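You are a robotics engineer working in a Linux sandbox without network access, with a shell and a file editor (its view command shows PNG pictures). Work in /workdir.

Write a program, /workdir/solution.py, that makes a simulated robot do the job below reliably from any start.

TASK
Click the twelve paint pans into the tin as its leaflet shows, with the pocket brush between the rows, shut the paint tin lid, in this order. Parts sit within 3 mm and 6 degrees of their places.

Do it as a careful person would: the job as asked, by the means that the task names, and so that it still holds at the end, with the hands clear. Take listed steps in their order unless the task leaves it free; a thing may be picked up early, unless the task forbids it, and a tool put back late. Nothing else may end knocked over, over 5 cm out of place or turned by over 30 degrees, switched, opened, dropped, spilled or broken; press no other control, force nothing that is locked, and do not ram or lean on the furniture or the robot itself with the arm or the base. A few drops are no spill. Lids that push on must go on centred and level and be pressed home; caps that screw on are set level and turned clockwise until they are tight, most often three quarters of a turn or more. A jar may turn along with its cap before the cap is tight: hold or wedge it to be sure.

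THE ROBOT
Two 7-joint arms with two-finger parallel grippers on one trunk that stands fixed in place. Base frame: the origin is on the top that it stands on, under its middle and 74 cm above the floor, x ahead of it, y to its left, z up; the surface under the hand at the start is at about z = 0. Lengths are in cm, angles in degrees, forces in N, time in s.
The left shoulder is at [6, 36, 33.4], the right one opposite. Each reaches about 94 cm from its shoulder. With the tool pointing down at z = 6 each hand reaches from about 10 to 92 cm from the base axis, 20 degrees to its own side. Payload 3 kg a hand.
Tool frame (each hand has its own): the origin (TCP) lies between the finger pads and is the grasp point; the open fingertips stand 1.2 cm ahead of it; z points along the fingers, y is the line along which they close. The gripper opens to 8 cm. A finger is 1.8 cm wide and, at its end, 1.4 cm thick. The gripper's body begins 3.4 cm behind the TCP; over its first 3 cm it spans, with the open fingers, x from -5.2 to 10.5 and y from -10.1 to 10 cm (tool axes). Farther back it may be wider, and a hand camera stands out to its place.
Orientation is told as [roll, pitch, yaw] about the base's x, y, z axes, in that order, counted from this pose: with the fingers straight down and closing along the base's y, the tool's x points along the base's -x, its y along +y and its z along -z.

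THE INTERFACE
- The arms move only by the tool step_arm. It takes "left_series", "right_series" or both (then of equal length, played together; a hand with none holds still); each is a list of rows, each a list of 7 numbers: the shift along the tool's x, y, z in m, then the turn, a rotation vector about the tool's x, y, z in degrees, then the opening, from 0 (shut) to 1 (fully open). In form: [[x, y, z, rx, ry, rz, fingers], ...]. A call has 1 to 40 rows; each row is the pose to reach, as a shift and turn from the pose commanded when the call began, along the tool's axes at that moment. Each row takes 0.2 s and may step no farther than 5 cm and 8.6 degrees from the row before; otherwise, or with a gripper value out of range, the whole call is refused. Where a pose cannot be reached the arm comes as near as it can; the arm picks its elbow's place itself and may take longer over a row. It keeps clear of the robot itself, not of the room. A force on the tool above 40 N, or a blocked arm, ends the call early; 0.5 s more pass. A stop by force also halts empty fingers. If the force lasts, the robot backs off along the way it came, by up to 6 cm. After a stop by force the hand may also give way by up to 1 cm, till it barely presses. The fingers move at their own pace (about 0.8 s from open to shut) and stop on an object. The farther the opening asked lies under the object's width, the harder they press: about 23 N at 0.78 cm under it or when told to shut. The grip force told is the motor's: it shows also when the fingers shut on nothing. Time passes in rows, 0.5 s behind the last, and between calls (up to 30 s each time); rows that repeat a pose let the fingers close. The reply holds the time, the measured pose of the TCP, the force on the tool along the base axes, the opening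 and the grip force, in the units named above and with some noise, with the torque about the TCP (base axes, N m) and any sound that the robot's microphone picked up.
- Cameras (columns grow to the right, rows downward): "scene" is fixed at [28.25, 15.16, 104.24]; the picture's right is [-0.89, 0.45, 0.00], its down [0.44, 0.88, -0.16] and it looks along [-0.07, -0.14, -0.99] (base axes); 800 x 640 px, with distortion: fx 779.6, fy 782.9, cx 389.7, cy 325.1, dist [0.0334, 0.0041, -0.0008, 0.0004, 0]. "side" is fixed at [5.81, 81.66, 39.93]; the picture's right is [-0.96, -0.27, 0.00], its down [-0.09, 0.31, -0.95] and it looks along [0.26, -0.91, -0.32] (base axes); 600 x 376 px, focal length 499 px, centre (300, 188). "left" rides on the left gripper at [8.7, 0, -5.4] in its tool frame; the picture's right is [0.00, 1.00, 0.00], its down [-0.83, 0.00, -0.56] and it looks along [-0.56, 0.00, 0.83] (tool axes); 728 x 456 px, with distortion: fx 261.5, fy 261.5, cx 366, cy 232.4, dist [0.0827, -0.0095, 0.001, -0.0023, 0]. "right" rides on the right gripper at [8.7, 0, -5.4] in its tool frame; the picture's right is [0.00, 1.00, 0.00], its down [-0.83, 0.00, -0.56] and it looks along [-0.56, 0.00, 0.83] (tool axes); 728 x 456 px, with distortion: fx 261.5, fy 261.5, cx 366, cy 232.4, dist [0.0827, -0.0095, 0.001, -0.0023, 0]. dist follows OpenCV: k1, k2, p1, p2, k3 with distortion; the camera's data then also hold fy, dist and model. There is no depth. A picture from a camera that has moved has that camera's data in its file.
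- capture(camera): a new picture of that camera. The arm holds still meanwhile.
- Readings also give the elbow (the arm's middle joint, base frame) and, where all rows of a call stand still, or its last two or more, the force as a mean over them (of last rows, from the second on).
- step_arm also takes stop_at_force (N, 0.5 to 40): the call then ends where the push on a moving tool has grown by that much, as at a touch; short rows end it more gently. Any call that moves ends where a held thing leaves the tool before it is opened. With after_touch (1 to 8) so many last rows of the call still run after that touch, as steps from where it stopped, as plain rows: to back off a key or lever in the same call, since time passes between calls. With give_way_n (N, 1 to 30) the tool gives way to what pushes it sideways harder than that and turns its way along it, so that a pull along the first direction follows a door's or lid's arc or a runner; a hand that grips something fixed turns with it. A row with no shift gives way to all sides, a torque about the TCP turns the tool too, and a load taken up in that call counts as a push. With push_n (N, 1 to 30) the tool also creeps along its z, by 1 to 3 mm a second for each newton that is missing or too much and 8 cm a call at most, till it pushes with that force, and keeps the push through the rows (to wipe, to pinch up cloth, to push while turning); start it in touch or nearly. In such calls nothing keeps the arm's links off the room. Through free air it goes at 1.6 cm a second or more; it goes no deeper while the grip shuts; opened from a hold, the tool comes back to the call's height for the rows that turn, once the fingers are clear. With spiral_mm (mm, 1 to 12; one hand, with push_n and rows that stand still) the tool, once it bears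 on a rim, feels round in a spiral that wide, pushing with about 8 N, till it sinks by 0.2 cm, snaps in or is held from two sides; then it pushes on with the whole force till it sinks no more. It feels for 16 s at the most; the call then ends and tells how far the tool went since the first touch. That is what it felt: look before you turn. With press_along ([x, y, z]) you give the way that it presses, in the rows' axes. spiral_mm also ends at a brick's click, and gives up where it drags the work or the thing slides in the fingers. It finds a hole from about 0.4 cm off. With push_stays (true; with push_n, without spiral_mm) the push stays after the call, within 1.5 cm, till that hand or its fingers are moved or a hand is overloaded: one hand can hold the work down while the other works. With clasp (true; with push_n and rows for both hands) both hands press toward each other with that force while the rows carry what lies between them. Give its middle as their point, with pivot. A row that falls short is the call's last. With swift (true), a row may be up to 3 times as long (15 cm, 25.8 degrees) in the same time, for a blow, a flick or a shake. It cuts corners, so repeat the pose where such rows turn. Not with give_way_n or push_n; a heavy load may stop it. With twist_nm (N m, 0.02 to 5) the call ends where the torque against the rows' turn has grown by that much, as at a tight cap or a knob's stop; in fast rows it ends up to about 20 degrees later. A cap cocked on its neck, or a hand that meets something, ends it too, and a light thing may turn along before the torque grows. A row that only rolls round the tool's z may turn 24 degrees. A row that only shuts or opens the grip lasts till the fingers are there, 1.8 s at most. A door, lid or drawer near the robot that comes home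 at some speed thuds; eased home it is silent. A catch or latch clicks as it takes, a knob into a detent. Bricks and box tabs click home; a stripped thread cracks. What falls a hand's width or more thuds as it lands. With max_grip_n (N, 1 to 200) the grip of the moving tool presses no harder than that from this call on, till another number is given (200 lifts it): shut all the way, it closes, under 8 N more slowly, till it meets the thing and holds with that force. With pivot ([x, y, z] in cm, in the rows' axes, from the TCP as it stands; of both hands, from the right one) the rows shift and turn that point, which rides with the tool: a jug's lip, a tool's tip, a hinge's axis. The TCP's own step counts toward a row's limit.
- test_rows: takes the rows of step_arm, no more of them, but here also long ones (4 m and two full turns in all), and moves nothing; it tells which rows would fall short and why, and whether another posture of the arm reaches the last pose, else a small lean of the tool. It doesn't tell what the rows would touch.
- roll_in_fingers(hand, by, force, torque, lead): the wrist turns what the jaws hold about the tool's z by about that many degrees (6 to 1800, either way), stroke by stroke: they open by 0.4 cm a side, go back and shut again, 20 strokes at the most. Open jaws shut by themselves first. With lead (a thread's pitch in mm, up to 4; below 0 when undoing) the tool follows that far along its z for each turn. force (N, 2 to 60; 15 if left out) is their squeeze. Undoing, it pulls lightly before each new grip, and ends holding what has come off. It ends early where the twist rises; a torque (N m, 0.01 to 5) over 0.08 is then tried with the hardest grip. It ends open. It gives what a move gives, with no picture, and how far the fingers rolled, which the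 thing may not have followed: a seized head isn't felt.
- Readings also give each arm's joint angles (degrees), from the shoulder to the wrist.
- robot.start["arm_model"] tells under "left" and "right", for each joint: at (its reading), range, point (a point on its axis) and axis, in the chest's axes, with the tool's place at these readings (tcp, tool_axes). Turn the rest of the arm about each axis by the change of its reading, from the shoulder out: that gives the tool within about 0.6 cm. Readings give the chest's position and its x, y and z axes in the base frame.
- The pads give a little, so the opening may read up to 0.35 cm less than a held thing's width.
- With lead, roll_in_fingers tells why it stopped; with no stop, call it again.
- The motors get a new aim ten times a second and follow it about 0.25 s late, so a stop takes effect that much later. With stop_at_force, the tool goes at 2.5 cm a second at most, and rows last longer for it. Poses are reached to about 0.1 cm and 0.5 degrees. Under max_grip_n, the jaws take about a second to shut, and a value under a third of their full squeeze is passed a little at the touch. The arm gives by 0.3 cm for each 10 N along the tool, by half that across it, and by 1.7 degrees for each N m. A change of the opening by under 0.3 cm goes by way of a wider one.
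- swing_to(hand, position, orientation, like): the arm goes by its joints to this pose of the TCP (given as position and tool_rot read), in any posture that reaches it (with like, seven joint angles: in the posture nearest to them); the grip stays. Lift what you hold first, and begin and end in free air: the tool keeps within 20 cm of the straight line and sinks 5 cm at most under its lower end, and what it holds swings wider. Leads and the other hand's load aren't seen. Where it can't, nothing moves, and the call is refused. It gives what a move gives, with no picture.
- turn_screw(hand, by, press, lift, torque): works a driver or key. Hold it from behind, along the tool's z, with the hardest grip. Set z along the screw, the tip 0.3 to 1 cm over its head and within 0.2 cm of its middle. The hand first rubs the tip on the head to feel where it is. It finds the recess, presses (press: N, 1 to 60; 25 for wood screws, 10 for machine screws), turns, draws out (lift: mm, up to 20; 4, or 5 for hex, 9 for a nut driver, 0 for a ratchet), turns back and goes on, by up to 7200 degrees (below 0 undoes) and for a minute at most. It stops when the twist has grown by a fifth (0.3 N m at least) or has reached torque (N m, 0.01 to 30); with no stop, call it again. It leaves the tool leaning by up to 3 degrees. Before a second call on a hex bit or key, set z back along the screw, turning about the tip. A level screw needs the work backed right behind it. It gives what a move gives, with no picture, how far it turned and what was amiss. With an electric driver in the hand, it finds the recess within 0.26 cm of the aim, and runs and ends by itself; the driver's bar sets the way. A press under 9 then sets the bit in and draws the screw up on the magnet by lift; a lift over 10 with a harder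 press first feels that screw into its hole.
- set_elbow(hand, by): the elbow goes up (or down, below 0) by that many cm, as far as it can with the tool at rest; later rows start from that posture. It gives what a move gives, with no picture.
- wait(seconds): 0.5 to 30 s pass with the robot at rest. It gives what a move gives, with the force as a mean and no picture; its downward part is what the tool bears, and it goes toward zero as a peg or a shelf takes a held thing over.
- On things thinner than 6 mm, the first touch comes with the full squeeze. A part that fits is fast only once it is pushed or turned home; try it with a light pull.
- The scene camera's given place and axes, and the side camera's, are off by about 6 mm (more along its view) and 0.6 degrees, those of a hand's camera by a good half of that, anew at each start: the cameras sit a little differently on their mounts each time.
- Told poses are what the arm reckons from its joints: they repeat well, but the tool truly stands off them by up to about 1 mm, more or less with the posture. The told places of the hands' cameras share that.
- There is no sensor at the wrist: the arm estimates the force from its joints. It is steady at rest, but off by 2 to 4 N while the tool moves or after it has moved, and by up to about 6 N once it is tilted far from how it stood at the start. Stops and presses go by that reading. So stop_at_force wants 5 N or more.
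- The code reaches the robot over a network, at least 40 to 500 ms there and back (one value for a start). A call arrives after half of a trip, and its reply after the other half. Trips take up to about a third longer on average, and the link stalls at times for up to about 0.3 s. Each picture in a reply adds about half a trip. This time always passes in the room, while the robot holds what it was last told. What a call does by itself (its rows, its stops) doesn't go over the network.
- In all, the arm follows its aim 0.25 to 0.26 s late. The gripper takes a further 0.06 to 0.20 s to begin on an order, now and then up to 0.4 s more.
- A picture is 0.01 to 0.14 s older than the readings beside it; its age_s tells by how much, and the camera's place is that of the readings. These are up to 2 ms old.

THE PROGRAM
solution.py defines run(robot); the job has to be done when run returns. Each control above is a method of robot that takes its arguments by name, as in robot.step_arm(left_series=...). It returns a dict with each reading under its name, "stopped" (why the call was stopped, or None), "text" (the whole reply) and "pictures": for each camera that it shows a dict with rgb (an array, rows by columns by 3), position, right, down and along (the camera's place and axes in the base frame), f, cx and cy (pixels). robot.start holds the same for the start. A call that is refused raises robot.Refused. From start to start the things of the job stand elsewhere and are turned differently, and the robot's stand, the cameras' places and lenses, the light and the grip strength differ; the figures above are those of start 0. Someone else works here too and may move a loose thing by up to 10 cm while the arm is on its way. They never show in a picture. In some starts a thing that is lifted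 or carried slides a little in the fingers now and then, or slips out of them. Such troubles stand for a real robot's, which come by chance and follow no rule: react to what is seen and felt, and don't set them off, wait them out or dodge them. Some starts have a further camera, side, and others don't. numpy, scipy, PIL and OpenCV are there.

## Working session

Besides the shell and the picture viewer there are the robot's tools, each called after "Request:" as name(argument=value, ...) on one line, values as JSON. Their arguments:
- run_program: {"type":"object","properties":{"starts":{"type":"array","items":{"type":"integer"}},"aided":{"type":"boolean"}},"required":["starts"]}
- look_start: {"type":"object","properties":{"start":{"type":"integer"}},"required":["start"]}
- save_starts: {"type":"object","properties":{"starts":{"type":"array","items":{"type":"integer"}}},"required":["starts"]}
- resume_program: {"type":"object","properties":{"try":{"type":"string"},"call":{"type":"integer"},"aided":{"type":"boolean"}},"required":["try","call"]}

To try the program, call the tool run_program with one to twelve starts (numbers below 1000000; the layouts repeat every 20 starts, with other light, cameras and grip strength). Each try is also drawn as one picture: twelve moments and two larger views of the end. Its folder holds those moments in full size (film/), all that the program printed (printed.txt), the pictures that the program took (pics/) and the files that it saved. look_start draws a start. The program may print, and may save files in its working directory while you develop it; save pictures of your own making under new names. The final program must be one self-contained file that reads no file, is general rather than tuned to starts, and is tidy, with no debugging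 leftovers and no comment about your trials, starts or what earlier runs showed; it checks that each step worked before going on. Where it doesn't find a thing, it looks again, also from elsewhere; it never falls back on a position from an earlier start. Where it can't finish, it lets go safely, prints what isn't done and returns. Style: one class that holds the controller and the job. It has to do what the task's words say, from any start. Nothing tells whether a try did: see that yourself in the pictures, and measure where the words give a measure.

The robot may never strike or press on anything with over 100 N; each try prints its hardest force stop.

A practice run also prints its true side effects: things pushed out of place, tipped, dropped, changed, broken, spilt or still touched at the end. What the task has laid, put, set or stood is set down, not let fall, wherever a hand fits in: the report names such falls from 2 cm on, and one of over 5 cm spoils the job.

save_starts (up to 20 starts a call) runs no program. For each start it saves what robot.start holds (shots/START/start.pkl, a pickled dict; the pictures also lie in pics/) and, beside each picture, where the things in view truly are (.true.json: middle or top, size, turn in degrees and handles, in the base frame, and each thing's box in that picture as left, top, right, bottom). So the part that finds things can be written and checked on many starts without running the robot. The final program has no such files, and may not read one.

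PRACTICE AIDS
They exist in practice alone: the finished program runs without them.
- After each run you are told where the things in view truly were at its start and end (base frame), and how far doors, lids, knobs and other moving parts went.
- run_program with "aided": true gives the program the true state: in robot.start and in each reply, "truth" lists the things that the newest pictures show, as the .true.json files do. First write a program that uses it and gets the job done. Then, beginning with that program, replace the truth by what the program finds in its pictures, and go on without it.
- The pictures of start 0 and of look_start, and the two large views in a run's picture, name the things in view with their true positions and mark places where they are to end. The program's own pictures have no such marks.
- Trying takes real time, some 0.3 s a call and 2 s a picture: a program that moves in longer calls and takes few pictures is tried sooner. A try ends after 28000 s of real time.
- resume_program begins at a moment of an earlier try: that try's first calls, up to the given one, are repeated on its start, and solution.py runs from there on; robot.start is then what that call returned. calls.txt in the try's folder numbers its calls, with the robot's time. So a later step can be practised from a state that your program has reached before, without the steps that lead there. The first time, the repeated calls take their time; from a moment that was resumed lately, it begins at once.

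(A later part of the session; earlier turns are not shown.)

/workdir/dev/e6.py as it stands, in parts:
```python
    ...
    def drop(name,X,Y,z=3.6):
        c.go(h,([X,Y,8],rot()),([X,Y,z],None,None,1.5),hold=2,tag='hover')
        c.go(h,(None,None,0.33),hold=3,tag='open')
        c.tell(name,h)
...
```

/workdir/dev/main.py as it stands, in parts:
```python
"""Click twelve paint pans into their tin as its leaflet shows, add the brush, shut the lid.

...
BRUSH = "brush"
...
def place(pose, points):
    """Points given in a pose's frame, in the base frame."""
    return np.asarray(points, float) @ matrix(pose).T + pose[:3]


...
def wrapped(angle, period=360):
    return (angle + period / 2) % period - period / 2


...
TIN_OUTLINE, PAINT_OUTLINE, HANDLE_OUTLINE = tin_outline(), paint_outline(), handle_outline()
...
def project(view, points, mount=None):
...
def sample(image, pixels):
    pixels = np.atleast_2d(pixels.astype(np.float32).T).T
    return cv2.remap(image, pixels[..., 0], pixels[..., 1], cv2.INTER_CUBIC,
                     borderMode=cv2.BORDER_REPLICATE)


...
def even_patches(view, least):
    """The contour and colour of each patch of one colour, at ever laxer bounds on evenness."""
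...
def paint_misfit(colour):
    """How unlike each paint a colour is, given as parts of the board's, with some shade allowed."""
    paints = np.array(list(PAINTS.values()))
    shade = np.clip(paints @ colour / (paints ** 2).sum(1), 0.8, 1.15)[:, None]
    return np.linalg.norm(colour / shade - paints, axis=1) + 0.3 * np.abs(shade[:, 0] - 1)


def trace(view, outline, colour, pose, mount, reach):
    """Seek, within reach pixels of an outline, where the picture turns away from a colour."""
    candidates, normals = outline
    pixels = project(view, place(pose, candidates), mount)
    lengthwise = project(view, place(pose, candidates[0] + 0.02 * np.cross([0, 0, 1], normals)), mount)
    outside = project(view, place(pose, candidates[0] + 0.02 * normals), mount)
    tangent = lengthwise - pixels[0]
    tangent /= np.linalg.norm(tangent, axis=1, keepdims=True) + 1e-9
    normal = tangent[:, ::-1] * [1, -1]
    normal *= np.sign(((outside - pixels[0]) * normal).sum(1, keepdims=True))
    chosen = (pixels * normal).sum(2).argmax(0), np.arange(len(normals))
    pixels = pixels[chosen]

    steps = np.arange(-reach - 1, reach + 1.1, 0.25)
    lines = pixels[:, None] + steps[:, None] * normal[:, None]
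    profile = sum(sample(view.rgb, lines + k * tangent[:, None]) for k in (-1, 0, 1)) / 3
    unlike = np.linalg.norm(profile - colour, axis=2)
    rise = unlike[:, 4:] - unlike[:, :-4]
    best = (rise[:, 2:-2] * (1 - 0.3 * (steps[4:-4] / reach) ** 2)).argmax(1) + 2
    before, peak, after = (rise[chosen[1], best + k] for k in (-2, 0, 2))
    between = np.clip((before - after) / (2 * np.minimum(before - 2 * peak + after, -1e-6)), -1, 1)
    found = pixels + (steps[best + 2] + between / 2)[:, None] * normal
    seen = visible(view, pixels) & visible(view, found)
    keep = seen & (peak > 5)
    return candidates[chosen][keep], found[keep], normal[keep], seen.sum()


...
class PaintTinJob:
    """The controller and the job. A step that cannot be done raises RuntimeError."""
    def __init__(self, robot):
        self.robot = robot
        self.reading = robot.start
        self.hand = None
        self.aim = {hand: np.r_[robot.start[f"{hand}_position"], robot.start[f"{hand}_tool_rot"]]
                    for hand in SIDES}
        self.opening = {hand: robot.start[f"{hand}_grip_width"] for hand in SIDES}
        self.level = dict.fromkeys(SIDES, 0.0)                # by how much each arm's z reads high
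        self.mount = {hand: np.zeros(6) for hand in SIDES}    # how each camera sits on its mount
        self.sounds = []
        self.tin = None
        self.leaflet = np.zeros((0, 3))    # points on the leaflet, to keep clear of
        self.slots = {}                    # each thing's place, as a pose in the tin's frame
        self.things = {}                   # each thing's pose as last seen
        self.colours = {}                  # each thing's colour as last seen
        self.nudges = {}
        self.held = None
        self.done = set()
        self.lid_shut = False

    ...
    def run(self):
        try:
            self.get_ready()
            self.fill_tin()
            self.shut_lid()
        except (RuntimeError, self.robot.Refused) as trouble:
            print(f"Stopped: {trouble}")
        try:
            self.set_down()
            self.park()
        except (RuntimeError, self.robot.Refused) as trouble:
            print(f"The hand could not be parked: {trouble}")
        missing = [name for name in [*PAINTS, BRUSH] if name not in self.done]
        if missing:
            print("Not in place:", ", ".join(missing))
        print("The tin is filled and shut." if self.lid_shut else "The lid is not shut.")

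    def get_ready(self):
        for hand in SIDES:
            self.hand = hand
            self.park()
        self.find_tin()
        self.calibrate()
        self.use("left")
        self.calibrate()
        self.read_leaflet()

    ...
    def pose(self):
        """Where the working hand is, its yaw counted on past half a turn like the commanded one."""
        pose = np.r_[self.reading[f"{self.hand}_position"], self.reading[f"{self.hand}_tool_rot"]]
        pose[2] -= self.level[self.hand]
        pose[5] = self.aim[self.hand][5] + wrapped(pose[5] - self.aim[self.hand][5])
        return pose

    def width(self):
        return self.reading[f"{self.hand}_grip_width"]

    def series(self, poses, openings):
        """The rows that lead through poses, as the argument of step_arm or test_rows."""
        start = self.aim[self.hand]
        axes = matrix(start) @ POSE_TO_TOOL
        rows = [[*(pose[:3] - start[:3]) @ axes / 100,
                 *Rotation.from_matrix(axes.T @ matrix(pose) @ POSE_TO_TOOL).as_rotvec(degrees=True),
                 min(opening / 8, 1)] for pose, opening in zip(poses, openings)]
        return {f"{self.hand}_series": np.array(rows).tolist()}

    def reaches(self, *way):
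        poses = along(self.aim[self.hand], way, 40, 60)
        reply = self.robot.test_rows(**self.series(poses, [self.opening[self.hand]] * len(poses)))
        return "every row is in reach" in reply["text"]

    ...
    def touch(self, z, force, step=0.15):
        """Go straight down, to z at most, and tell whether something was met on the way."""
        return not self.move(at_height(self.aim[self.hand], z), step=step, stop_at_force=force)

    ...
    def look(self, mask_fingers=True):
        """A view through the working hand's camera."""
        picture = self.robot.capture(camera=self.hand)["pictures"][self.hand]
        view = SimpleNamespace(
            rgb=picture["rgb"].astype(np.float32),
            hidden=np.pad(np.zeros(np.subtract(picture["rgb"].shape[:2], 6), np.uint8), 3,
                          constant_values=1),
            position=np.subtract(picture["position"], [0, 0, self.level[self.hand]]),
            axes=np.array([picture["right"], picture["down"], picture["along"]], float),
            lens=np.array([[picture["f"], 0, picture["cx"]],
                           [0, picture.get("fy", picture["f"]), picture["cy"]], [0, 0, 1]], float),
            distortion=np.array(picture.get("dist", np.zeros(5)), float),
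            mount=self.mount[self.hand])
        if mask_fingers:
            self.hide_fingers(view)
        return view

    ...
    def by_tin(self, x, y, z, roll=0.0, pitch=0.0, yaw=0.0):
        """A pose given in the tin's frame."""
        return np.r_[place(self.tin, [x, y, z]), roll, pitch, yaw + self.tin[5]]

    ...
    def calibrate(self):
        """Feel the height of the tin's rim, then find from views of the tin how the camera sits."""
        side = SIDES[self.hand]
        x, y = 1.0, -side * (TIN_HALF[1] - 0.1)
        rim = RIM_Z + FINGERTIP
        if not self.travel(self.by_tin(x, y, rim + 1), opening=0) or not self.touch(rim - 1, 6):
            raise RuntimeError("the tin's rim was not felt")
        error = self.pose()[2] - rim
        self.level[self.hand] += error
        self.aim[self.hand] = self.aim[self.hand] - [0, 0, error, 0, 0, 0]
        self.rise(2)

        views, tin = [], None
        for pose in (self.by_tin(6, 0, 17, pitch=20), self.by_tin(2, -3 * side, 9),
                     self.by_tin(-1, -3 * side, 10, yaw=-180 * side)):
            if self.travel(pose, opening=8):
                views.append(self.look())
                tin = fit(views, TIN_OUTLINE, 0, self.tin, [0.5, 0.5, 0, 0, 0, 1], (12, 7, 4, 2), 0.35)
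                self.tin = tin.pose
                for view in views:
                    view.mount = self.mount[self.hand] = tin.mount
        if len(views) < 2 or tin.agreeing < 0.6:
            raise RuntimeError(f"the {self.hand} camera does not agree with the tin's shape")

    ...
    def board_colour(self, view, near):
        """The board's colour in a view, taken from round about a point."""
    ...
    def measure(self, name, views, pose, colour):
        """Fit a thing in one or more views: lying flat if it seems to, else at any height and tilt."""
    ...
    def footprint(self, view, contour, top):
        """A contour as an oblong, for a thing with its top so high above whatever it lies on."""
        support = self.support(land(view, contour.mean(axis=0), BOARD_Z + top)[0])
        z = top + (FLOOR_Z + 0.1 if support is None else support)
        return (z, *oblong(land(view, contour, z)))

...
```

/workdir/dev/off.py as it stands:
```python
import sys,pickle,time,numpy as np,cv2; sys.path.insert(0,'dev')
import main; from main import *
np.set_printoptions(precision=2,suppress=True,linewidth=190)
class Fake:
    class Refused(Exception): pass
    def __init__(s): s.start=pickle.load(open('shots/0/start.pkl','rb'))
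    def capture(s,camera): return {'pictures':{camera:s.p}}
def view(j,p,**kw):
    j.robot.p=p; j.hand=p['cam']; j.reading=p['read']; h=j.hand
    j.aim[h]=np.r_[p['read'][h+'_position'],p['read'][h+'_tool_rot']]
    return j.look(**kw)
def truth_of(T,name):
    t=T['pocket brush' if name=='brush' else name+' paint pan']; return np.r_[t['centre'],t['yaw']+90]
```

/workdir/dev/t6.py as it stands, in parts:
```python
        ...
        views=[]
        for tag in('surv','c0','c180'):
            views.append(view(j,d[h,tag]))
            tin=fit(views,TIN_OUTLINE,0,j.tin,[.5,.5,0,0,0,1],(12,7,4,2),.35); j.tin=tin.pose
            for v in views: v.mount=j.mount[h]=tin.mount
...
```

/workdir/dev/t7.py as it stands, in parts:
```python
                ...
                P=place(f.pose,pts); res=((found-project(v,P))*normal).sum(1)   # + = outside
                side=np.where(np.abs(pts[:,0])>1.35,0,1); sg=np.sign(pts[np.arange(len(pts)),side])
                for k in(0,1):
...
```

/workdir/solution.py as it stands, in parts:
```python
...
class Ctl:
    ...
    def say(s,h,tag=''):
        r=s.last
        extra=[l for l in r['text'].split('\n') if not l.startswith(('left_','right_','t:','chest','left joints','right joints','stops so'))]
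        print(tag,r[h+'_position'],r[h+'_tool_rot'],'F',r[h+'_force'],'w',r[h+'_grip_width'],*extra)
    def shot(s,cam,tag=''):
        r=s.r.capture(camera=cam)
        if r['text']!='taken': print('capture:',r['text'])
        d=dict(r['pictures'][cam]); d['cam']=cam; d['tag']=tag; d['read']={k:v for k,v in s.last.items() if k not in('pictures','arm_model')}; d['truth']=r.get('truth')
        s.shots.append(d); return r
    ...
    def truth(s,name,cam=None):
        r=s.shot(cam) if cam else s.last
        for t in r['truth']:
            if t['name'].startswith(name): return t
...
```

```bash
cd /workdir; cat > dev/t8.py <<'E'
from off import *
M=pickle.load(open('/tmp/mounts2.pkl','rb'))
ims=[]
for s,h,tag in((3,'right','surv'),(16,'right','top'),(16,'left','top'),(9,'left','top'),(2,'right','surv'),(16,'left','c0')):
    S=pickle.load(open(f'runs/014_start{s}/shots.pkl','rb')); d={(p['cam'],p['tag']):p for p in S}
    T={t['name']:t for p in S for t in p['truth']}
    j=PaintTinJob(Fake()); j.tin=np.r_[T['paint tin']['centre'][:2],0,0,0,0.]; j.mount[h]=M[s,h]
    v=view(j,d[h,tag]); t=truth_of(T,'beige'); uv=project(v,t[:3]+[0,0,.5]).astype(int)
    for contour,colour in even_patches(v,40):
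        if np.linalg.norm(contour.mean(0)-uv)<8:
            z,middle,heading,l,w,fill=j.footprint(v,contour,1.1); pose=np.r_[middle,1.35,0,0,heading]
            mf=paint_misfit(colour/j.board_colour(v,pose[:3])); pan=j.measure('beige',[v],pose,colour)
            edge,out=PAINT_OUTLINE; rim=sample(v.rgb,project(v,place(pan.pose,edge[0]+.05*out))[None])[0]
            print(s,h,tag,np.array([l,w,fill,mf.min(),pan.agreeing,np.mean(rim[:,2]>colour.min()+12)]),pan.pose)
    pts,found,normal,_=trace(v,PAINT_OUTLINE,colour if 0 else v.rgb[uv[1],uv[0]],pan.pose,v.mount,3)
    x0,y0=uv-30; im=cv2.resize(v.rgb[y0:y0+60,x0:x0+60,::-1].astype(np.uint8),None,fx=8,fy=8,interpolation=cv2.INTER_CUBIC)
    for f in found: cv2.circle(im,tuple(((f-[x0,y0]+.5)*8).astype(int)),2,(255,0,0),-1)
    for f in project(v,place(pan.pose,pts)): cv2.circle(im,tuple(((f-[x0,y0]+.5)*8).astype(int)),1,(0,0,255),-1)
    ims.append(im)
cv2.imwrite('/tmp/v/a.png',np.vstack([np.hstack(ims[:3]),np.hstack(ims[3:])]))
E
python dev/t8.py
```

```text
3 right surv [2.59 1.49 0.9  0.04 0.77 0.45] [27.95 10.14  1.87 -2.52 -2.54 -5.83]
3 right surv [2.68 1.59 0.91 0.03 0.77 0.43] [27.95 10.14  1.87 -2.51 -2.56 -5.83]
3 right surv [2.77 1.72 0.9  0.03 0.77 0.45] [27.95 10.13  1.87 -2.51 -2.58 -5.83]
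3 right surv [2.91 1.78 0.9  0.03 0.77 0.48] [27.94 10.13  1.88 -2.63 -2.48 -5.97]
16 right top [2.55 1.53 0.87 0.02 0.84 0.39] [32.94 -0.1   1.35  0.    0.   -4.41]
16 right top [2.68 1.61 0.9  0.02 0.86 0.41] [33.11 -0.11  1.35  0.    0.   -3.11]
16 right top [2.75 1.69 0.91 0.02 0.82 0.39] [32.95 -0.1   1.35  0.    0.   -4.27]
16 right top [2.87 2.06 0.84 0.01 0.82 0.48] [32.95 -0.18  1.6   6.29 -1.78 -4.81]
16 left top [2.6  1.54 0.89 0.02 0.84 0.5 ] [32.94 -0.13  1.35  0.    0.   -5.52]
16 left top [2.68 1.63 0.9  0.02 0.89 0.5 ] [33.09 -0.15  1.35  0.    0.   -4.1 ]
16 left top [2.81 1.75 0.91 0.02 0.89 0.5 ] [33.09 -0.15  1.35  0.    0.   -4.1 ]
9 left top [2.62 1.54 0.9  0.01 0.84 0.55] [27.92 14.91  1.35  0.    0.   -4.26]
9 left top [2.68 1.62 0.91 0.01 0.84 0.55] [27.92 14.91  1.35  0.    0.   -4.56]
9 left top [2.8  1.71 0.91 0.01 0.84 0.55] [27.92 14.91  1.35  0.    0.   -4.54]
2 right surv [2.59 1.54 0.9  0.04 0.77 0.7 ] [32.98 10.09  1.35  0.    0.   -8.65]
2 right surv [2.71 1.6  0.92 0.03 0.75 0.68] [32.98 10.09  1.35  0.    0.   -8.6 ]
2 right surv [2.76 1.67 0.91 0.03 0.75 0.68] [32.98 10.09  1.35  0.    0.   -8.58]
2 right surv [2.86 1.78 0.92 0.03 0.75 0.68] [32.98 10.09  1.35  0.    0.   -8.57]
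16 left c0 [2.62 1.57 0.93 0.03 1.   1.  ] [32.96 -0.06  1.35  0.    0.   -5.09]
16 left c0 [2.68 1.61 0.94 0.03 1.   1.  ] [32.96 -0.06  1.35  0.    0.   -5.09]
16 left c0 [2.77 1.67 0.94 0.03 1.   1.  ] [32.96 -0.06  1.35  0.    0.   -5.06]
```

View /tmp/v/a.png

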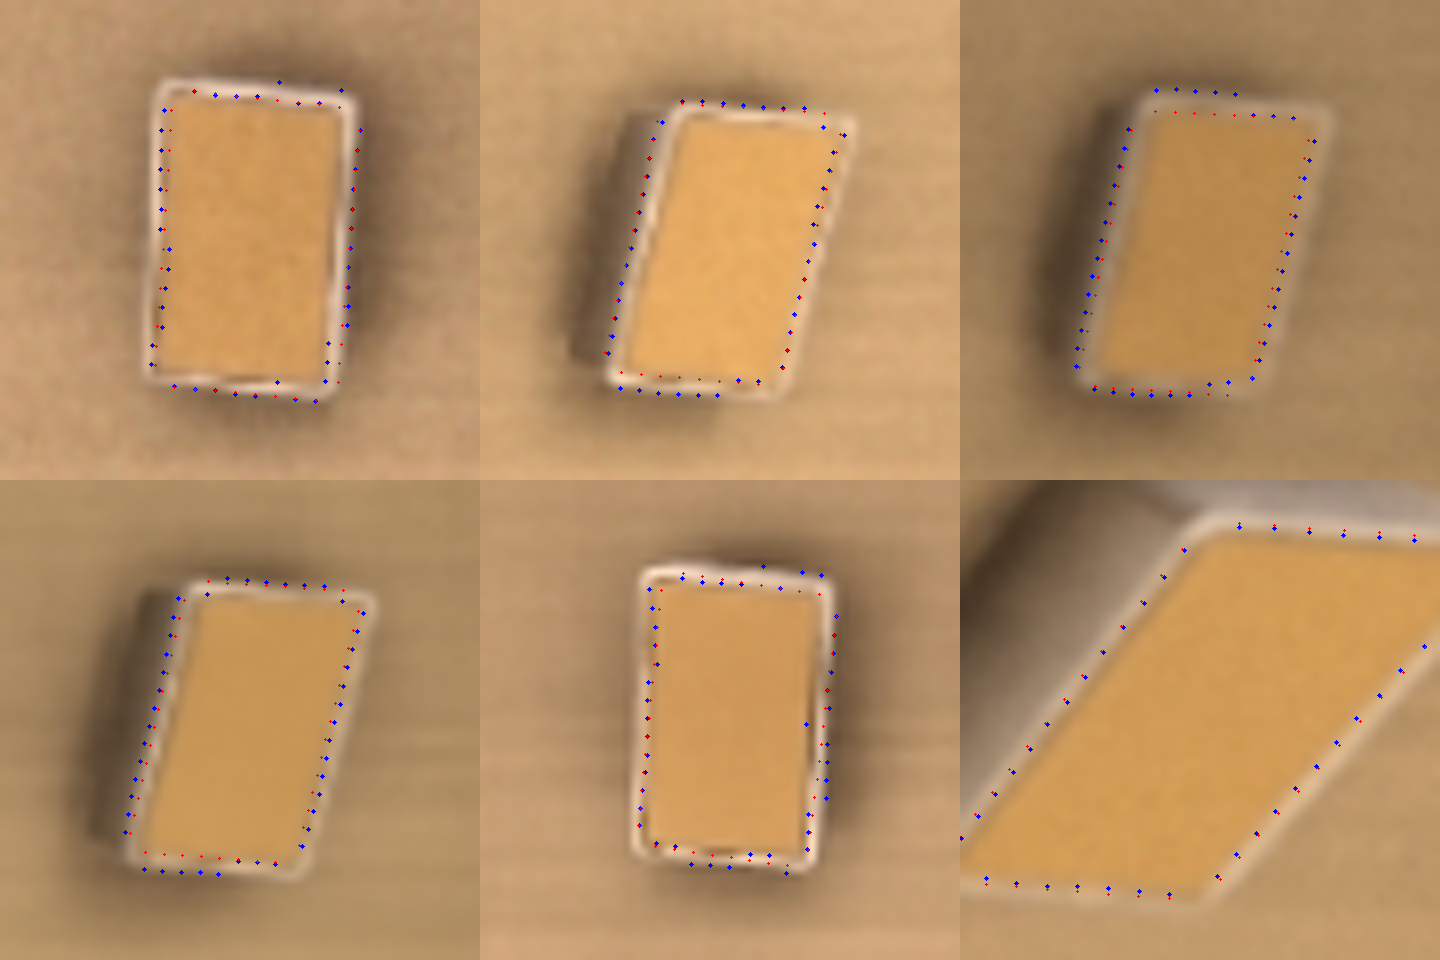

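```bash
cd /workdir; cat > dev/ed.py <<'E'
class Ed:
    def __init__(s,f='dev/main.py'): s.f=f; s.s=open(f).read()
    def rep(s,a,b):
        assert s.s.count(a)==1,(s.s.count(a),a); s.s=s.s.replace(a,b)
    def cut(s,a,b,new):
        assert s.s.count(a)==1,(s.s.count(a),a); i=s.s.index(a); k=s.s.index(b,i); s.s=s.s[:i]+new+s.s[k:]
    def save(s): open(s.f,'w').write(s.s)
E
python - <<'E'
import sys; sys.path.insert(0,'dev')
from ed import Ed
e=Ed()
e.rep('''    unlike = np.linalg.norm(profile - colour, axis=2)
    rise = unlike[:, 4:] - unlike[:, :-4]''','''    paler = np.linalg.norm(np.maximum(profile - colour, 0), axis=2)
    rise = paler[:, 4:] - paler[:, :-4]''')
e.rep("where the picture turns away from a colour","where the picture turns paler than a colour")
e.rep('''        for pose in (self.by_tin(6, 0, 17, pitch=20), self.by_tin(2, -3 * side, 9),
                     self.by_tin(-1, -3 * side, 10, yaw=-180 * side)):''','''        for pose in (self.by_tin(2, -3 * side, 9), self.by_tin(-1, -3 * side, 10, yaw=-90 * side),
                     self.by_tin(-1, -3 * side, 10, yaw=-180 * side),
                     self.by_tin(6, -16 * side, 15, pitch=20)):''')
e.rep("[0.5, 0.5, 0, 0, 0, 1], (12, 7, 4, 2), 0.35)","[0.5, 0.5, 0, 0, 0, 1], (24, 12, 6, 3, 2), 0.35)")
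e.rep("if len(views) < 2 or","if len(views) < 3 or")
e.save()
t=Ed('dev/t6.py'); t.rep("('surv','c0','c180')","('c0','c90','c180','surv')"); t.rep("(12,7,4,2)","(24,12,6,3,2)"); t.save()
t=Ed('dev/t7.py'); t.rep("np.abs(pts[:,0])>1.35","np.abs(pts[:,0])>1.38"); t.save()
E
python dev/t7.py; python dev/t6.py | grep -v "leaf True yeorrepipubltegrbebrgrblbr"
```

```text
axis 0 247 dsize 0.005 per tan 0.007 bias {'yellow': -0.53, 'orange': -0.49, 'red': -0.58, 'pink': -0.44, 'purple': -0.5, 'blue': -0.59, 'teal': -0.44, 'green': -0.5, 'beige': -0.44, 'brown': -0.58, 'grey': -0.39, 'black': -0.55} rms 0.15
  by cam [(4, 0.1), (5, 0.0), (6, 0.04), (7, 0.11), (18, -0.01), (19, 0.01), (32, -0.04), (33, -0.27)]
  shift toward camera vs tan [0.01 0.01]
axis 1 249 dsize 0.002 per tan -0.001 bias {'yellow': -0.45, 'orange': -0.42, 'red': -0.43, 'pink': -0.37, 'purple': -0.39, 'blue': -0.44, 'teal': -0.45, 'green': -0.41, 'beige': -0.36, 'brown': -0.4, 'grey': -0.36, 'black': -0.36} rms 0.14
  by cam [(4, 0.09), (5, 0.0), (6, 0.04), (7, 0.09), (18, -0.02), (19, -0.02), (32, -0.03), (33, -0.25)]
  shift toward camera vs tan [0.   0.02]
3 right
    [25.51 -3.49  0.    0.    0.    0.27] [-0.24 -0.    0.57 -0.19 -0.01 -0.3 ] [-0.18  0.02  0.58 -0.15 -0.22 -0.14] 0.87
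      ! brush [  0.09   0.26   0.   -89.93] 0.88 [ 35.59 -23.24   1.3    0.     0.    90.07]
    top 12 missing [] err [-0.    0.07 -0.05 -7.39] [ 0.13  0.26  0.05 89.93] 0.32
    surv 6 missing [] err [-0.07 -0.01 -0.05  0.19] [0.1  0.03 0.05 0.48] 0.2
    c0 2 missing ['brush'] err [-0.01  0.02 -0.05  0.2 ] [0.07 0.03 0.05 0.34] 0.14
3 left
    [25.57 -3.57  0.    0.    0.   -0.07] [ 0.22  0.29  0.14 -0.3   0.24  0.33] [ 0.22  0.26  0.11 -0.3   0.31  0.26] 0.84
      ! brush [  0.05   0.07   0.   -89.78] 0.88 [ 35.55 -23.43   1.3    0.     0.    90.22]
    top 12 missing [] err [ 0.04 -0.06 -0.05 -7.63] [ 0.09  0.14  0.05 89.78] 0.28
      ! brush [  0.08   0.12   0.   -89.68] 0.91 [ 35.58 -23.38   1.3    0.     0.    90.32]
    surv 7 missing [] err [  0.05  -0.02  -0.04 -12.99] [ 0.08  0.12  0.05 89.68] 0.18
    c0 2 missing ['brush'] err [ 0.06 -0.1  -0.05 -0.06] [0.06 0.11 0.05 0.17] 0.1
      ! brown [-37.27  15.4   -0.85  82.55] 0.46 [ -9.27 -13.6    0.55   0.     0.   -89.45]
16 right
    [ 30.55 -13.5    0.     0.     0.     0.07] [-0.18  0.23 -0.29 -0.35 -0.09 -0.28] [-0.16  0.21 -0.3  -0.35 -0.14 -0.24] 0.87
      ! brush [ 0.14  0.17  0.   89.88] 0.88 [ 40.64 -33.33   1.3    0.     0.    89.88]
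    top 13 missing [] err [ 0.08  0.02 -0.05  6.89] [ 0.14  0.17  0.05 89.88] 0.4
    surv 6 missing [] err [ 0.02  0.   -0.05  0.13] [0.04 0.01 0.05 0.6 ] 0.21
      ! brush [  0.23   1.14  -0.   -89.82] 0.72 [ 40.73 -32.36   1.3    0.     0.    90.18]
16 left
    [ 30.61 -13.54   0.     0.     0.     0.13] [ 0.44  0.23  0.61  0.02 -0.01 -0.09] [ 0.52  0.16  0.56  0.11 -0.17 -0.04] 0.88
      ! brush [ 0.23  0.15 -0.   89.8 ] 0.84 [ 40.73 -33.35   1.3    0.     0.    89.8 ]
    top 12 missing [] err [ 0.15 -0.02 -0.05  7.69] [ 0.23  0.15  0.05 89.8 ] 0.25
      ! brush [  0.16   0.16   0.   -89.56] 0.88 [ 40.66 -33.34   1.3    0.     0.    90.44]
    surv 7 missing [] err [  0.16   0.01  -0.04 -12.68] [ 0.18  0.16  0.05 89.56] 0.19
9 right
    [25.5   1.46  0.    0.    0.    0.  ] [-0.47 -0.05  0.02  0.12  0.12  0.11] [-0.43 -0.04  0.02  0.13  0.07  0.08] 0.86
      ! brush [ 0.03  0.15  0.   89.86] 0.88 [ 35.53 -18.35   1.3    0.     0.    89.86]
    top 13 missing [] err [-0.01 -0.01 -0.05  6.97] [ 0.05  0.15  0.05 89.86] 0.33
    surv 6 missing [] err [-0.01 -0.07 -0.05  0.1 ] [0.03 0.08 0.05 0.48] 0.18
      ! brush [ 0.11  0.53  0.   89.76] 0.69 [ 35.61 -17.97   1.3    0.     0.    89.76]
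9 left
    [25.49  1.52  0.    0.    0.    0.03] [ 0.16 -0.33  0.45 -0.18  0.51 -0.11] [ 0.21 -0.32  0.45 -0.16  0.39 -0.14] 0.87
      ! brush [ 0.04  0.22  0.   89.91] 0.88 [ 35.54 -18.28   1.3    0.     0.    89.91]
    top 12 missing [] err [ 0.01  0.05 -0.05  7.59] [ 0.04  0.22  0.05 89.91] 0.27
      ! brush [  0.03   0.2    0.   -89.99] 0.91 [ 35.53 -18.3    1.3    0.     0.    90.01]
    surv 7 missing [] err [  0.01   0.02  -0.04 -12.88] [ 0.03  0.2   0.05 89.99] 0.24
2 right
    [30.48 -3.46  0.    0.    0.    0.  ] [ 0.14 -0.21 -0.26 -0.18 -0.11  0.05] [ 0.13 -0.19 -0.26 -0.16 -0.15  0.03] 0.85
      ! brush [-0.22  0.04  0.   89.98] 0.91 [ 41.78 -25.06   1.3    0.     0.   157.98]
    top 13 missing [] err [-0.06  0.02 -0.05  6.78] [ 0.22  0.06  0.05 89.98] 0.36
    surv 6 missing [] err [-0.03  0.04 -0.05 -0.14] [0.05 0.06 0.05 1.1 ] 0.19
      ! brush [ -0.14  -0.01  -0.   -89.99] 0.84 [ 41.86 -25.11   1.3    0.     0.   158.01]
2 left
    [30.49 -3.52  0.    0.    0.   -0.05] [ 0.   -0.44  0.45 -0.04 -0.32 -0.01] [ 0.02 -0.43  0.44 -0.04 -0.33 -0.06] 0.86
      ! brush [-0.21  0.01  0.   89.88] 0.91 [ 41.79 -25.09   1.3    0.     0.   157.88]
    top 13 missing [] err [-0.03 -0.01 -0.05  6.77] [ 0.21  0.05  0.05 89.88] 0.32
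      ! brush [ -0.17   0.01   0.   -89.74] 0.91 [ 41.83 -25.09   1.3    0.     0.   158.26]
    surv 7 missing [] err [ -0.04  -0.02  -0.04 -12.92] [ 0.17  0.04  0.05 89.74] 0.21
      ! brush [-0.21  0.02 -0.   89.76] 0.84 [ 41.79 -25.08   1.3    0.     0.   157.76]
```

```bash
cd /workdir; python - <<'E'
import sys; sys.path.insert(0,'dev')
from ed import Ed
e=Ed()
e.rep("HANDLE_X = (-6.0, -1.0)  ","HANDLE_X = (-5.85, -0.83)")
e.rep("views[0].mount, 0.35]","views[0].mount, 0.42]")
e.rep("near = np.linalg.norm(pose[:3] - view.position) < 33","near = np.linalg.norm(pose[:3] - view.position) < 33 and pose[0] > 9")
e.save()
E
cat > dev/log.py <<'E'


# ---------------------------------------------------------------- development logging
import pickle, time, traceback
np.set_printoptions(precision=2, suppress=True, linewidth=200)
J = PaintTinJob
def _wrap(name, after):
    old = getattr(J, name)
    def new(self, *a, **k):
        r = old(self, *a, **k)
        try: after(self, r, *a, **k)
        except Exception: traceback.print_exc()
        return r
    setattr(J, name, new)
class _Spy:
    def __init__(s, robot): s.r = robot; s.n = 0; s.truth = {}; s.shots = []; s.job = None
    def __getattr__(s, k):
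        v = getattr(s.r, k)
        if k in ('start', 'Refused'): return v
        def call(**kw):
            r = v(**kw); s.n += 1
            for t in r.get('truth') or []: s.truth[t['name']] = t
            if k == 'capture':
                j = s.job; p = dict(r['pictures'][kw['camera']]); p['cam'] = kw['camera']; p['n'] = s.n
                p['read'] = {a: b for a, b in j.reading.items() if a not in ('pictures', 'arm_model')}; p['truth'] = r.get('truth')
                p['state'] = pickle.dumps({a: b for a, b in vars(j).items() if a not in ('robot', 'reading')})
                p['by'] = [f.name for f in traceback.extract_stack() if f.name in ('find_tin', 'calibrate', 'read_leaflet', 'search', 'home_in', 'put_in', 'inspect', 'nudge', 'shut_lid')][-1:]
                if KEEP: s.shots.append(p)
            elif k == 'test_rows':
                if 'every row' not in r['text']: print(' #%d no reach' % s.n, s.job.hand, r['text'][:110].replace('\n', '|'))
            elif k == 'step_arm':
                extra = [l for l in r['text'].split('\n') if not l.startswith(('left_', 'right_', 't:', 'chest', 'left joints', 'right joints', 'stops so', 'head pan', 'heard: snap'))]
                if extra and (VERBOSE or not (r['stopped'] and 'stop_at_force' in kw) or 'heard' in r['text']): print(' #%d' % s.n, s.job.hand[0], r[s.job.hand + '_position'], '|'.join(extra)[:170])
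            return r
        return call
def _true(j, name):
    t = j.robot.truth.get('pocket brush' if name == BRUSH else name + ' paint pan')
    return t and np.r_[t['centre'], t['yaw'], t['tilt']]
def _cal(j, r): print('#%d cal' % j.robot.n, j.hand, 'level %.2f' % j.level[j.hand], j.mount[j.hand], j.tin[[0, 1, 5]])
def _choose(j, p, pending):
    if not p.final or VERBOSE or p.cost > 3: print('#%d plan' % j.robot.n, p.name, p.hand, 'final' if p.final else 'shift', 'cost %.1f' % p.cost, p.grip.round(1), '->', p.drop.round(1), 'ways', len(p.way), 'z %.1f' % p.way[0][2])
def _home(j, ok, p):
    t = _true(j, p.name)
    if not ok: print('#%d home_in failed' % j.robot.n, p.name, p.thing, j.things.get(p.name), t)
    j.err = None if t is None else np.r_[p.thing[:3] - t[:3], wrapped(p.thing[5] - t[3] - 90 * 0, 90)]
def _take(j, ok, p):
    if not ok: print('#%d take failed' % j.robot.n, p.name, j.pose(), j.width())
def _carry(j, ok, p):
    if not ok: print('#%d carry failed' % j.robot.n, p.name, j.pose(), j.width())
def _put(j, r, p):
    seen, seat, exp = j.seen
    print('#%d put' % j.robot.n, p.name, p.hand[0], 'OK' if p.name in j.done else '--', 'seen-exp', (seen.pose - exp)[[0, 1, 5]], 'ag %.2f' % seen.agreeing, 'tin', j.tin[[0, 1, 5]], '' if j.err is None else j.err)
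def _nudge(j, r, name): print('#%d nudge' % j.robot.n, name, j.nudges.get(name), 'OK' if name in j.done else '--', _true(j, name))
def _insp(j, ok): print('#%d inspect' % j.robot.n, ok, [n for n in j.slots if n not in j.done])
for _n, _f in (('calibrate', _cal), ('choose', _choose), ('home_in', _home), ('take', _take), ('carry', _carry), ('put_in', _put), ('nudge', _nudge), ('inspect', _insp)): _wrap(_n, _f)
VERBOSE = False
KEEP = True
def run(robot):
    spy = _Spy(robot); job = spy.job = J(spy)
    try: job.run()
    finally:
        print('calls', spy.n, 't', job.reading['t'])
        if KEEP:
            for p in spy.shots: p['rgb'] = cv2.imencode('.png', p['rgb'])[1]
            pickle.dump(spy.shots, open('shots.pkl', 'wb'))
E
cat dev/main.py dev/log.py | sed 's/^VERBOSE = False/VERBOSE = True/' > solution.py; df -h /workdir | tail -1
```

```text
/dev/vda        252G  1.8G   80G   3% /
```

Request:
run_program(starts=[1], aided=true)

```text
start 1: the program ran to its end; ended at 506 s after 333 calls; force stops 0; side effects: none; picture: runs/015_start1/film.png
truly, at the start (base frame, cm): pocket brush middle [40.5, -23.5, 1.3], turned -90.0 degrees; yellow paint pan middle [33.0, -17.0, 1.4], turned -94.0 degrees; orange paint pan middle [25.0, 16.0, 1.4], turned -92.0 degrees; red paint pan middle [23.1, -27.2, 1.4], turned -167.0 degrees; pink paint pan middle [32.0, 20.7, 1.4], turned 94.0 degrees; purple paint pan middle [25.0, 10.0, 1.4], turned -98.0 degrees; blue paint pan middle [33.0, -23.0, 1.4], turned -88.0 degrees; teal paint pan middle [33.0, 16.0, 1.4], turned -89.0 degrees; green paint pan middle [25.0, -17.0, 1.4], turned -97.0 degrees; beige paint pan middle [33.0, 10.0, 1.4], turned -95.0 degrees; brown paint pan middle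 [33.0, -29.0, 1.4], turned -82.0 degrees; grey paint pan middle [25.0, -23.0, 1.4], turned -91.0 degrees; black paint pan middle [25.0, 22.0, 1.4], turned -86.0 degrees; paint tin lid middle [40.3, -3.5, 6.3], turned to 125.0 degrees (shut 0.0, open 125.0); paint tin leaflet middle [63.3, 2.1, 13.3], turned -90.0 degrees; paint tin drawing board middle [35.0, -3.5, 0.7], turned -90.0 degrees
truly, at the end (base frame, cm): pocket brush middle [30.6, -3.5, 1.7], turned -90.0 degrees; yellow paint pan middle [33.3, 2.0, 1.8], turned -90.0 degrees; orange paint pan middle [33.3, -0.2, 1.8], turned -90.0 degrees; red paint pan middle [33.3, -2.4, 1.8], turned -89.0 degrees; pink paint pan middle [33.3, -4.6, 1.8], turned 90.0 degrees; purple paint pan middle [33.3, -6.8, 1.8], turned -90.0 degrees; blue paint pan middle [33.3, -9.1, 1.8], turned -90.0 degrees; teal paint pan middle [27.7, 2.0, 1.8], turned -90.0 degrees; green paint pan middle [27.7, -0.2, 1.8], turned -90.0 degrees; beige paint pan middle [27.7, -2.4, 1.8], turned -90.0 degrees; brown paint pan middle [27.7, -4.6, 1.8], turned -90.0 degrees; grey paint pan middle [27.7, -6.8, 1.8], turned -90.0 degrees; black paint pan middle [27.7, -9.1, 1.8], turned -90.0 degrees; paint tin lid middle [40.3, -3.5, 6.3], turned to 125.0 degrees (shut 0.0, open 125.0); door lever middle [77.2, 71.1, 28.1], turned to -0.0 degrees (shut 0.0, open 40.0)
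truly, parts that move: paint tin lid turns from 0 (shut) to 125 (open) degrees: 125 at the start, 125 to 125 on the way, 125 at the end; door lever turns from 0 (shut) to 40 (open) degrees: -0 at the start, -0 to -0 on the way, -0 at the end
's body; short by 9.0 cm and 0.0 d
 #265 no reach left left hand would fall short: row 5, 6, 7, 8, 9, 10, 11, 12, 13 (row 5: the arm would meet the other arm; short 
 #266 no reach left left hand would fall short: row 5, 6, 7, 8, 9, 10, 11, 12, 13 (row 5: the arm would meet the other arm; short 
 #267 no reach left left hand would fall short: row 4, 5, 6 (row 4: the arm would meet the robot's body; short by 9.0 cm and 0.0 d
 #268 no reach left left hand would fall short: row 4, 5, 6 (row 4: the arm would meet the robot's body; short by 9.0 cm and 0.0 d
 #269 no reach left left hand would fall short: row 8, 9 (row 8: the arm would meet the other arm; short by 2.0 cm and 134.0 degre
 #270 no reach left left hand would fall short: row 8, 9 (row 8: the arm would meet the other arm; short by 2.1 cm and 146.0 degre
 #271 no reach left left hand would fall short: row 4, 5, 6 (row 4: the arm would meet the robot's body; short by 9.0 cm and 0.0 d
 #272 no reach left left hand would fall short: row 4, 5 (row 4: the arm would meet the robot's body; short by 9.0 cm and 0.0 degr
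 #273 no reach left left hand would fall short: row 8 (row 8: the arm would meet the robot's body; short by 2.8 cm and 182.0 degre
 #274 no reach left left hand would fall short: row 8 (row 8: the arm would meet the robot's body; short by 2.7 cm and 182.0 degre
 #275 no reach left left hand would fall short: row 4, 5, 6, 7 (row 4: the arm would meet the robot's body; short by 9.0 cm and 0.
 #276 no reach left left hand would fall short: row 4, 5, 6 (row 4: the arm would meet the robot's body; short by 9.0 cm and 0.0 d
#277 plan red left shift cost 2.2 [ 23.  -27.4   2.6   0.   20.   13.5] -> [ 27.7 -25.6   2.6   0.   20.    0.6] ways 2 z 4.8
#289 plan red left final cost 0.4 [ 27.8 -25.6   2.8   0.    0.  -89.3] -> [33.3 -2.5  3.6  0.   0.   0.6] ways 3 z 4.9
 #307 l [33.3, -2.47, 3.54] stopped in row 8 (left hand): the force on the tool changed by as much as was asked; the commanded pose now lies on the row's line, as far along as the tool got
#308 put red l OK seen-exp [-0.09 -0.03  0.45] ag 0.86 tin [30.44 -3.64  0.56] [-0.08 -0.09 -0.05  0.7 ]
#311 inspect True ['brush']
#312 plan brush left final cost 0.0 [ 40.7 -23.7   2.3   0.    0.  -89.3] -> [ 30.5  -3.7   3.8   8.    0.  -89.6] ways 3 z 4.4
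#327 put brush l -- seen-exp [-0.1  -0.09  0.99] ag 0.53 tin [30.45 -3.65  0.41] [-0.04 -0.09  0.   -0.25]
Stopped: no way to take: brush
Not in place: brush
The lid is not shut.
calls 333 t 505.5
```

```bash
cd /workdir; grep -v "stopped in row" runs/015_start1/printed.txt | cut -c1-200 | awk '!/no reach/ || c++<14' | head -80
```

```text
#26 cal right level 0.08 [-0.15 -0.04 -0.2   0.14 -0.45 -0.44] [30.55 -3.47 -0.1 ]
 #45 no reach left left hand would fall short: row 5, 6 (row 5: joint 2, 7 at its end (1 is at the shoulder); short by 0.7 cm and
#45 cal left level 0.06 [ 0.13  0.03  0.28 -0.16 -0.29 -0.51] [30.43 -3.62  0.5 ]
 #46 no reach left left hand would fall short: row 5, 6 (row 5: joint 7 at its end (1 is at the shoulder); short by 0.5 cm and 44
#63 plan teal right final cost 0.0 [33.1 16.   2.8  0.   0.   1. ] -> [27.6  1.9  3.6  0.   0.   0.5] ways 2 z 4.9
#79 put teal r OK seen-exp [-0.05  0.01 -0.23] ag 0.75 tin [30.52 -3.48 -0.14] [ 0.06  0.03 -0.05 -0.1 ]
#80 plan orange right final cost 0.0 [25.  16.   2.8  0.   0.  -2. ] -> [33.3 -0.2  3.6  0.   0.  -0.1] ways 2 z 4.9
#98 put orange r OK seen-exp [0.04 0.02 0.06] ag 0.73 tin [30.54 -3.48 -0.1 ] [ 0.04  0.03 -0.05  0.02]
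#99 plan black right final cost 0.0 [25.1 22.1  2.8  0.   0.   3.9] -> [27.7 -9.   3.6  0.   0.  -0.1] ways 2 z 4.9
#117 put black r OK seen-exp [-0.01 -0.    0.02] ag 0.75 tin [30.53 -3.49 -0.11] [ 0.06  0.03 -0.05 -0.03]
#118 plan pink right final cost 0.0 [32.1 20.7  2.8  0.   0.   3.9] -> [33.3 -4.6  3.6  0.   0.  -0.1] ways 2 z 4.9
#136 put pink r OK seen-exp [-0.02  0.02  0.07] ag 0.61 tin [30.54 -3.45 -0.07] [ 0.03  0.02 -0.05  0.36]
#137 plan beige right final cost 0.0 [33.  10.   2.8  0.   0.  -5.2] -> [27.7 -2.3  3.6  0.   0.  -0.1] ways 2 z 4.9
#153 put beige r OK seen-exp [-0.06  0.03  0.16] ag 0.30 tin [30.55 -3.48 -0.16] [ 0.03  0.01 -0.05 -0.58]
#154 plan purple right final cost 0.0 [25.  10.   2.8  0.   0.  -8.1] -> [33.3 -6.8  3.6  0.   0.  -0.2] ways 2 z 4.9
#170 put purple r OK seen-exp [ 0.   -0.02  0.15] ag 0.48 tin [30.55 -3.48 -0.13] [ 0.04  0.02 -0.05  0.09]
#174 plan grey left final cost 2.0 [ 25.1 -23.    2.8   0.    0.   -1.2] -> [27.7 -6.8  3.6  0.   0.  -0.1] ways 2 z 4.9
#191 put grey l OK seen-exp [-0.01  0.03  0.16] ag 0.23 tin [30.41 -3.55  0.61] [-0.12 -0.09 -0.05  0.33]
#192 plan blue left final cost 0.0 [ 32.9 -23.    2.7   0.    0.    2.5] -> [33.3 -9.1  3.6  0.   0.   0.6] ways 2 z 4.9
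#210 put blue l OK seen-exp [ 0.03 -0.04  0.24] ag 0.70 tin [30.37 -3.62  0.47] [-0.08 -0.1  -0.05  0.62]
#211 plan yellow left final cost 0.0 [ 32.8 -17.1   2.7   0.    0.   -3.4] -> [33.1  1.9  3.6  0.   0.   0.5] ways 2 z 4.9
#228 put yellow l OK seen-exp [ 0.03 -0.   -0.05] ag 0.64 tin [30.51 -3.61  0.51] [-0.1  -0.1  -0.05  0.44]
#229 plan green left final cost 0.0 [ 24.9 -17.1   2.7   0.    0.   -6.5] -> [27.7 -0.3  3.6  0.   0.   0.5] ways 2 z 4.9
#245 put green l OK seen-exp [ 0.02 -0.02  0.24] ag 0.68 tin [30.5  -3.6   0.21] [-0.06 -0.11 -0.05  0.52]
#246 plan brown left final cost 0.0 [ 33.1 -29.1   2.7   0.    0.    8.5] -> [27.7 -4.7  3.6  0.   0.   0.2] ways 2 z 4.9
#262 put brown l OK seen-exp [ 0.04 -0.05  0.21] ag 0.82 tin [30.49 -3.6   0.63] [-0.09 -0.11 -0.05  0.5 ]
 #263 no reach left left hand would fall short: row 4, 5, 6 (row 4: the arm would meet the robot's body; short by 9.0 cm and 0.0 d
 #264 no reach left left hand would fall short: row 4, 5, 6 (row 4: the arm would meet the robot's body; short by 9.0 cm and 0.0 d
 #265 no reach left left hand would fall short: row 5, 6, 7, 8, 9, 10, 11, 12, 13 (row 5: the arm would meet the other arm; short 
 #266 no reach left left hand would fall short: row 5, 6, 7, 8, 9, 10, 11, 12, 13 (row 5: the arm would meet the other arm; short 
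 #267 no reach left left hand would fall short: row 4, 5, 6 (row 4: the arm would meet the robot's body; short by 9.0 cm and 0.0 d
 #268 no reach left left hand would fall short: row 4, 5, 6 (row 4: the arm would meet the robot's body; short by 9.0 cm and 0.0 d
 #269 no reach left left hand would fall short: row 8, 9 (row 8: the arm would meet the other arm; short by 2.0 cm and 134.0 degre
 #270 no reach left left hand would fall short: row 8, 9 (row 8: the arm would meet the other arm; short by 2.1 cm and 146.0 degre
 #271 no reach left left hand would fall short: row 4, 5, 6 (row 4: the arm would meet the robot's body; short by 9.0 cm and 0.0 d
 #272 no reach left left hand would fall short: row 4, 5 (row 4: the arm would meet the robot's body; short by 9.0 cm and 0.0 degr
 #273 no reach left left hand would fall short: row 8 (row 8: the arm would meet the robot's body; short by 2.8 cm and 182.0 degre
 #274 no reach left left hand would fall short: row 8 (row 8: the arm would meet the robot's body; short by 2.7 cm and 182.0 degre
#277 plan red left shift cost 2.2 [ 23.  -27.4   2.6   0.   20.   13.5] -> [ 27.7 -25.6   2.6   0.   20.    0.6] ways 2 z 4.8
#289 plan red left final cost 0.4 [ 27.8 -25.6   2.8   0.    0.  -89.3] -> [33.3 -2.5  3.6  0.   0.   0.6] ways 3 z 4.9
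#308 put red l OK seen-exp [-0.09 -0.03  0.45] ag 0.86 tin [30.44 -3.64  0.56] [-0.08 -0.09 -0.05  0.7 ]
#311 inspect True ['brush']
#312 plan brush left final cost 0.0 [ 40.7 -23.7   2.3   0.    0.  -89.3] -> [ 30.5  -3.7   3.8   8.    0.  -89.6] ways 3 z 4.4
#327 put brush l -- seen-exp [-0.1  -0.09  0.99] ag 0.53 tin [30.45 -3.65  0.41] [-0.04 -0.09  0.   -0.25]
Stopped: no way to take: brush
Not in place: brush
The lid is not shut.
calls 333 t 505.5
```

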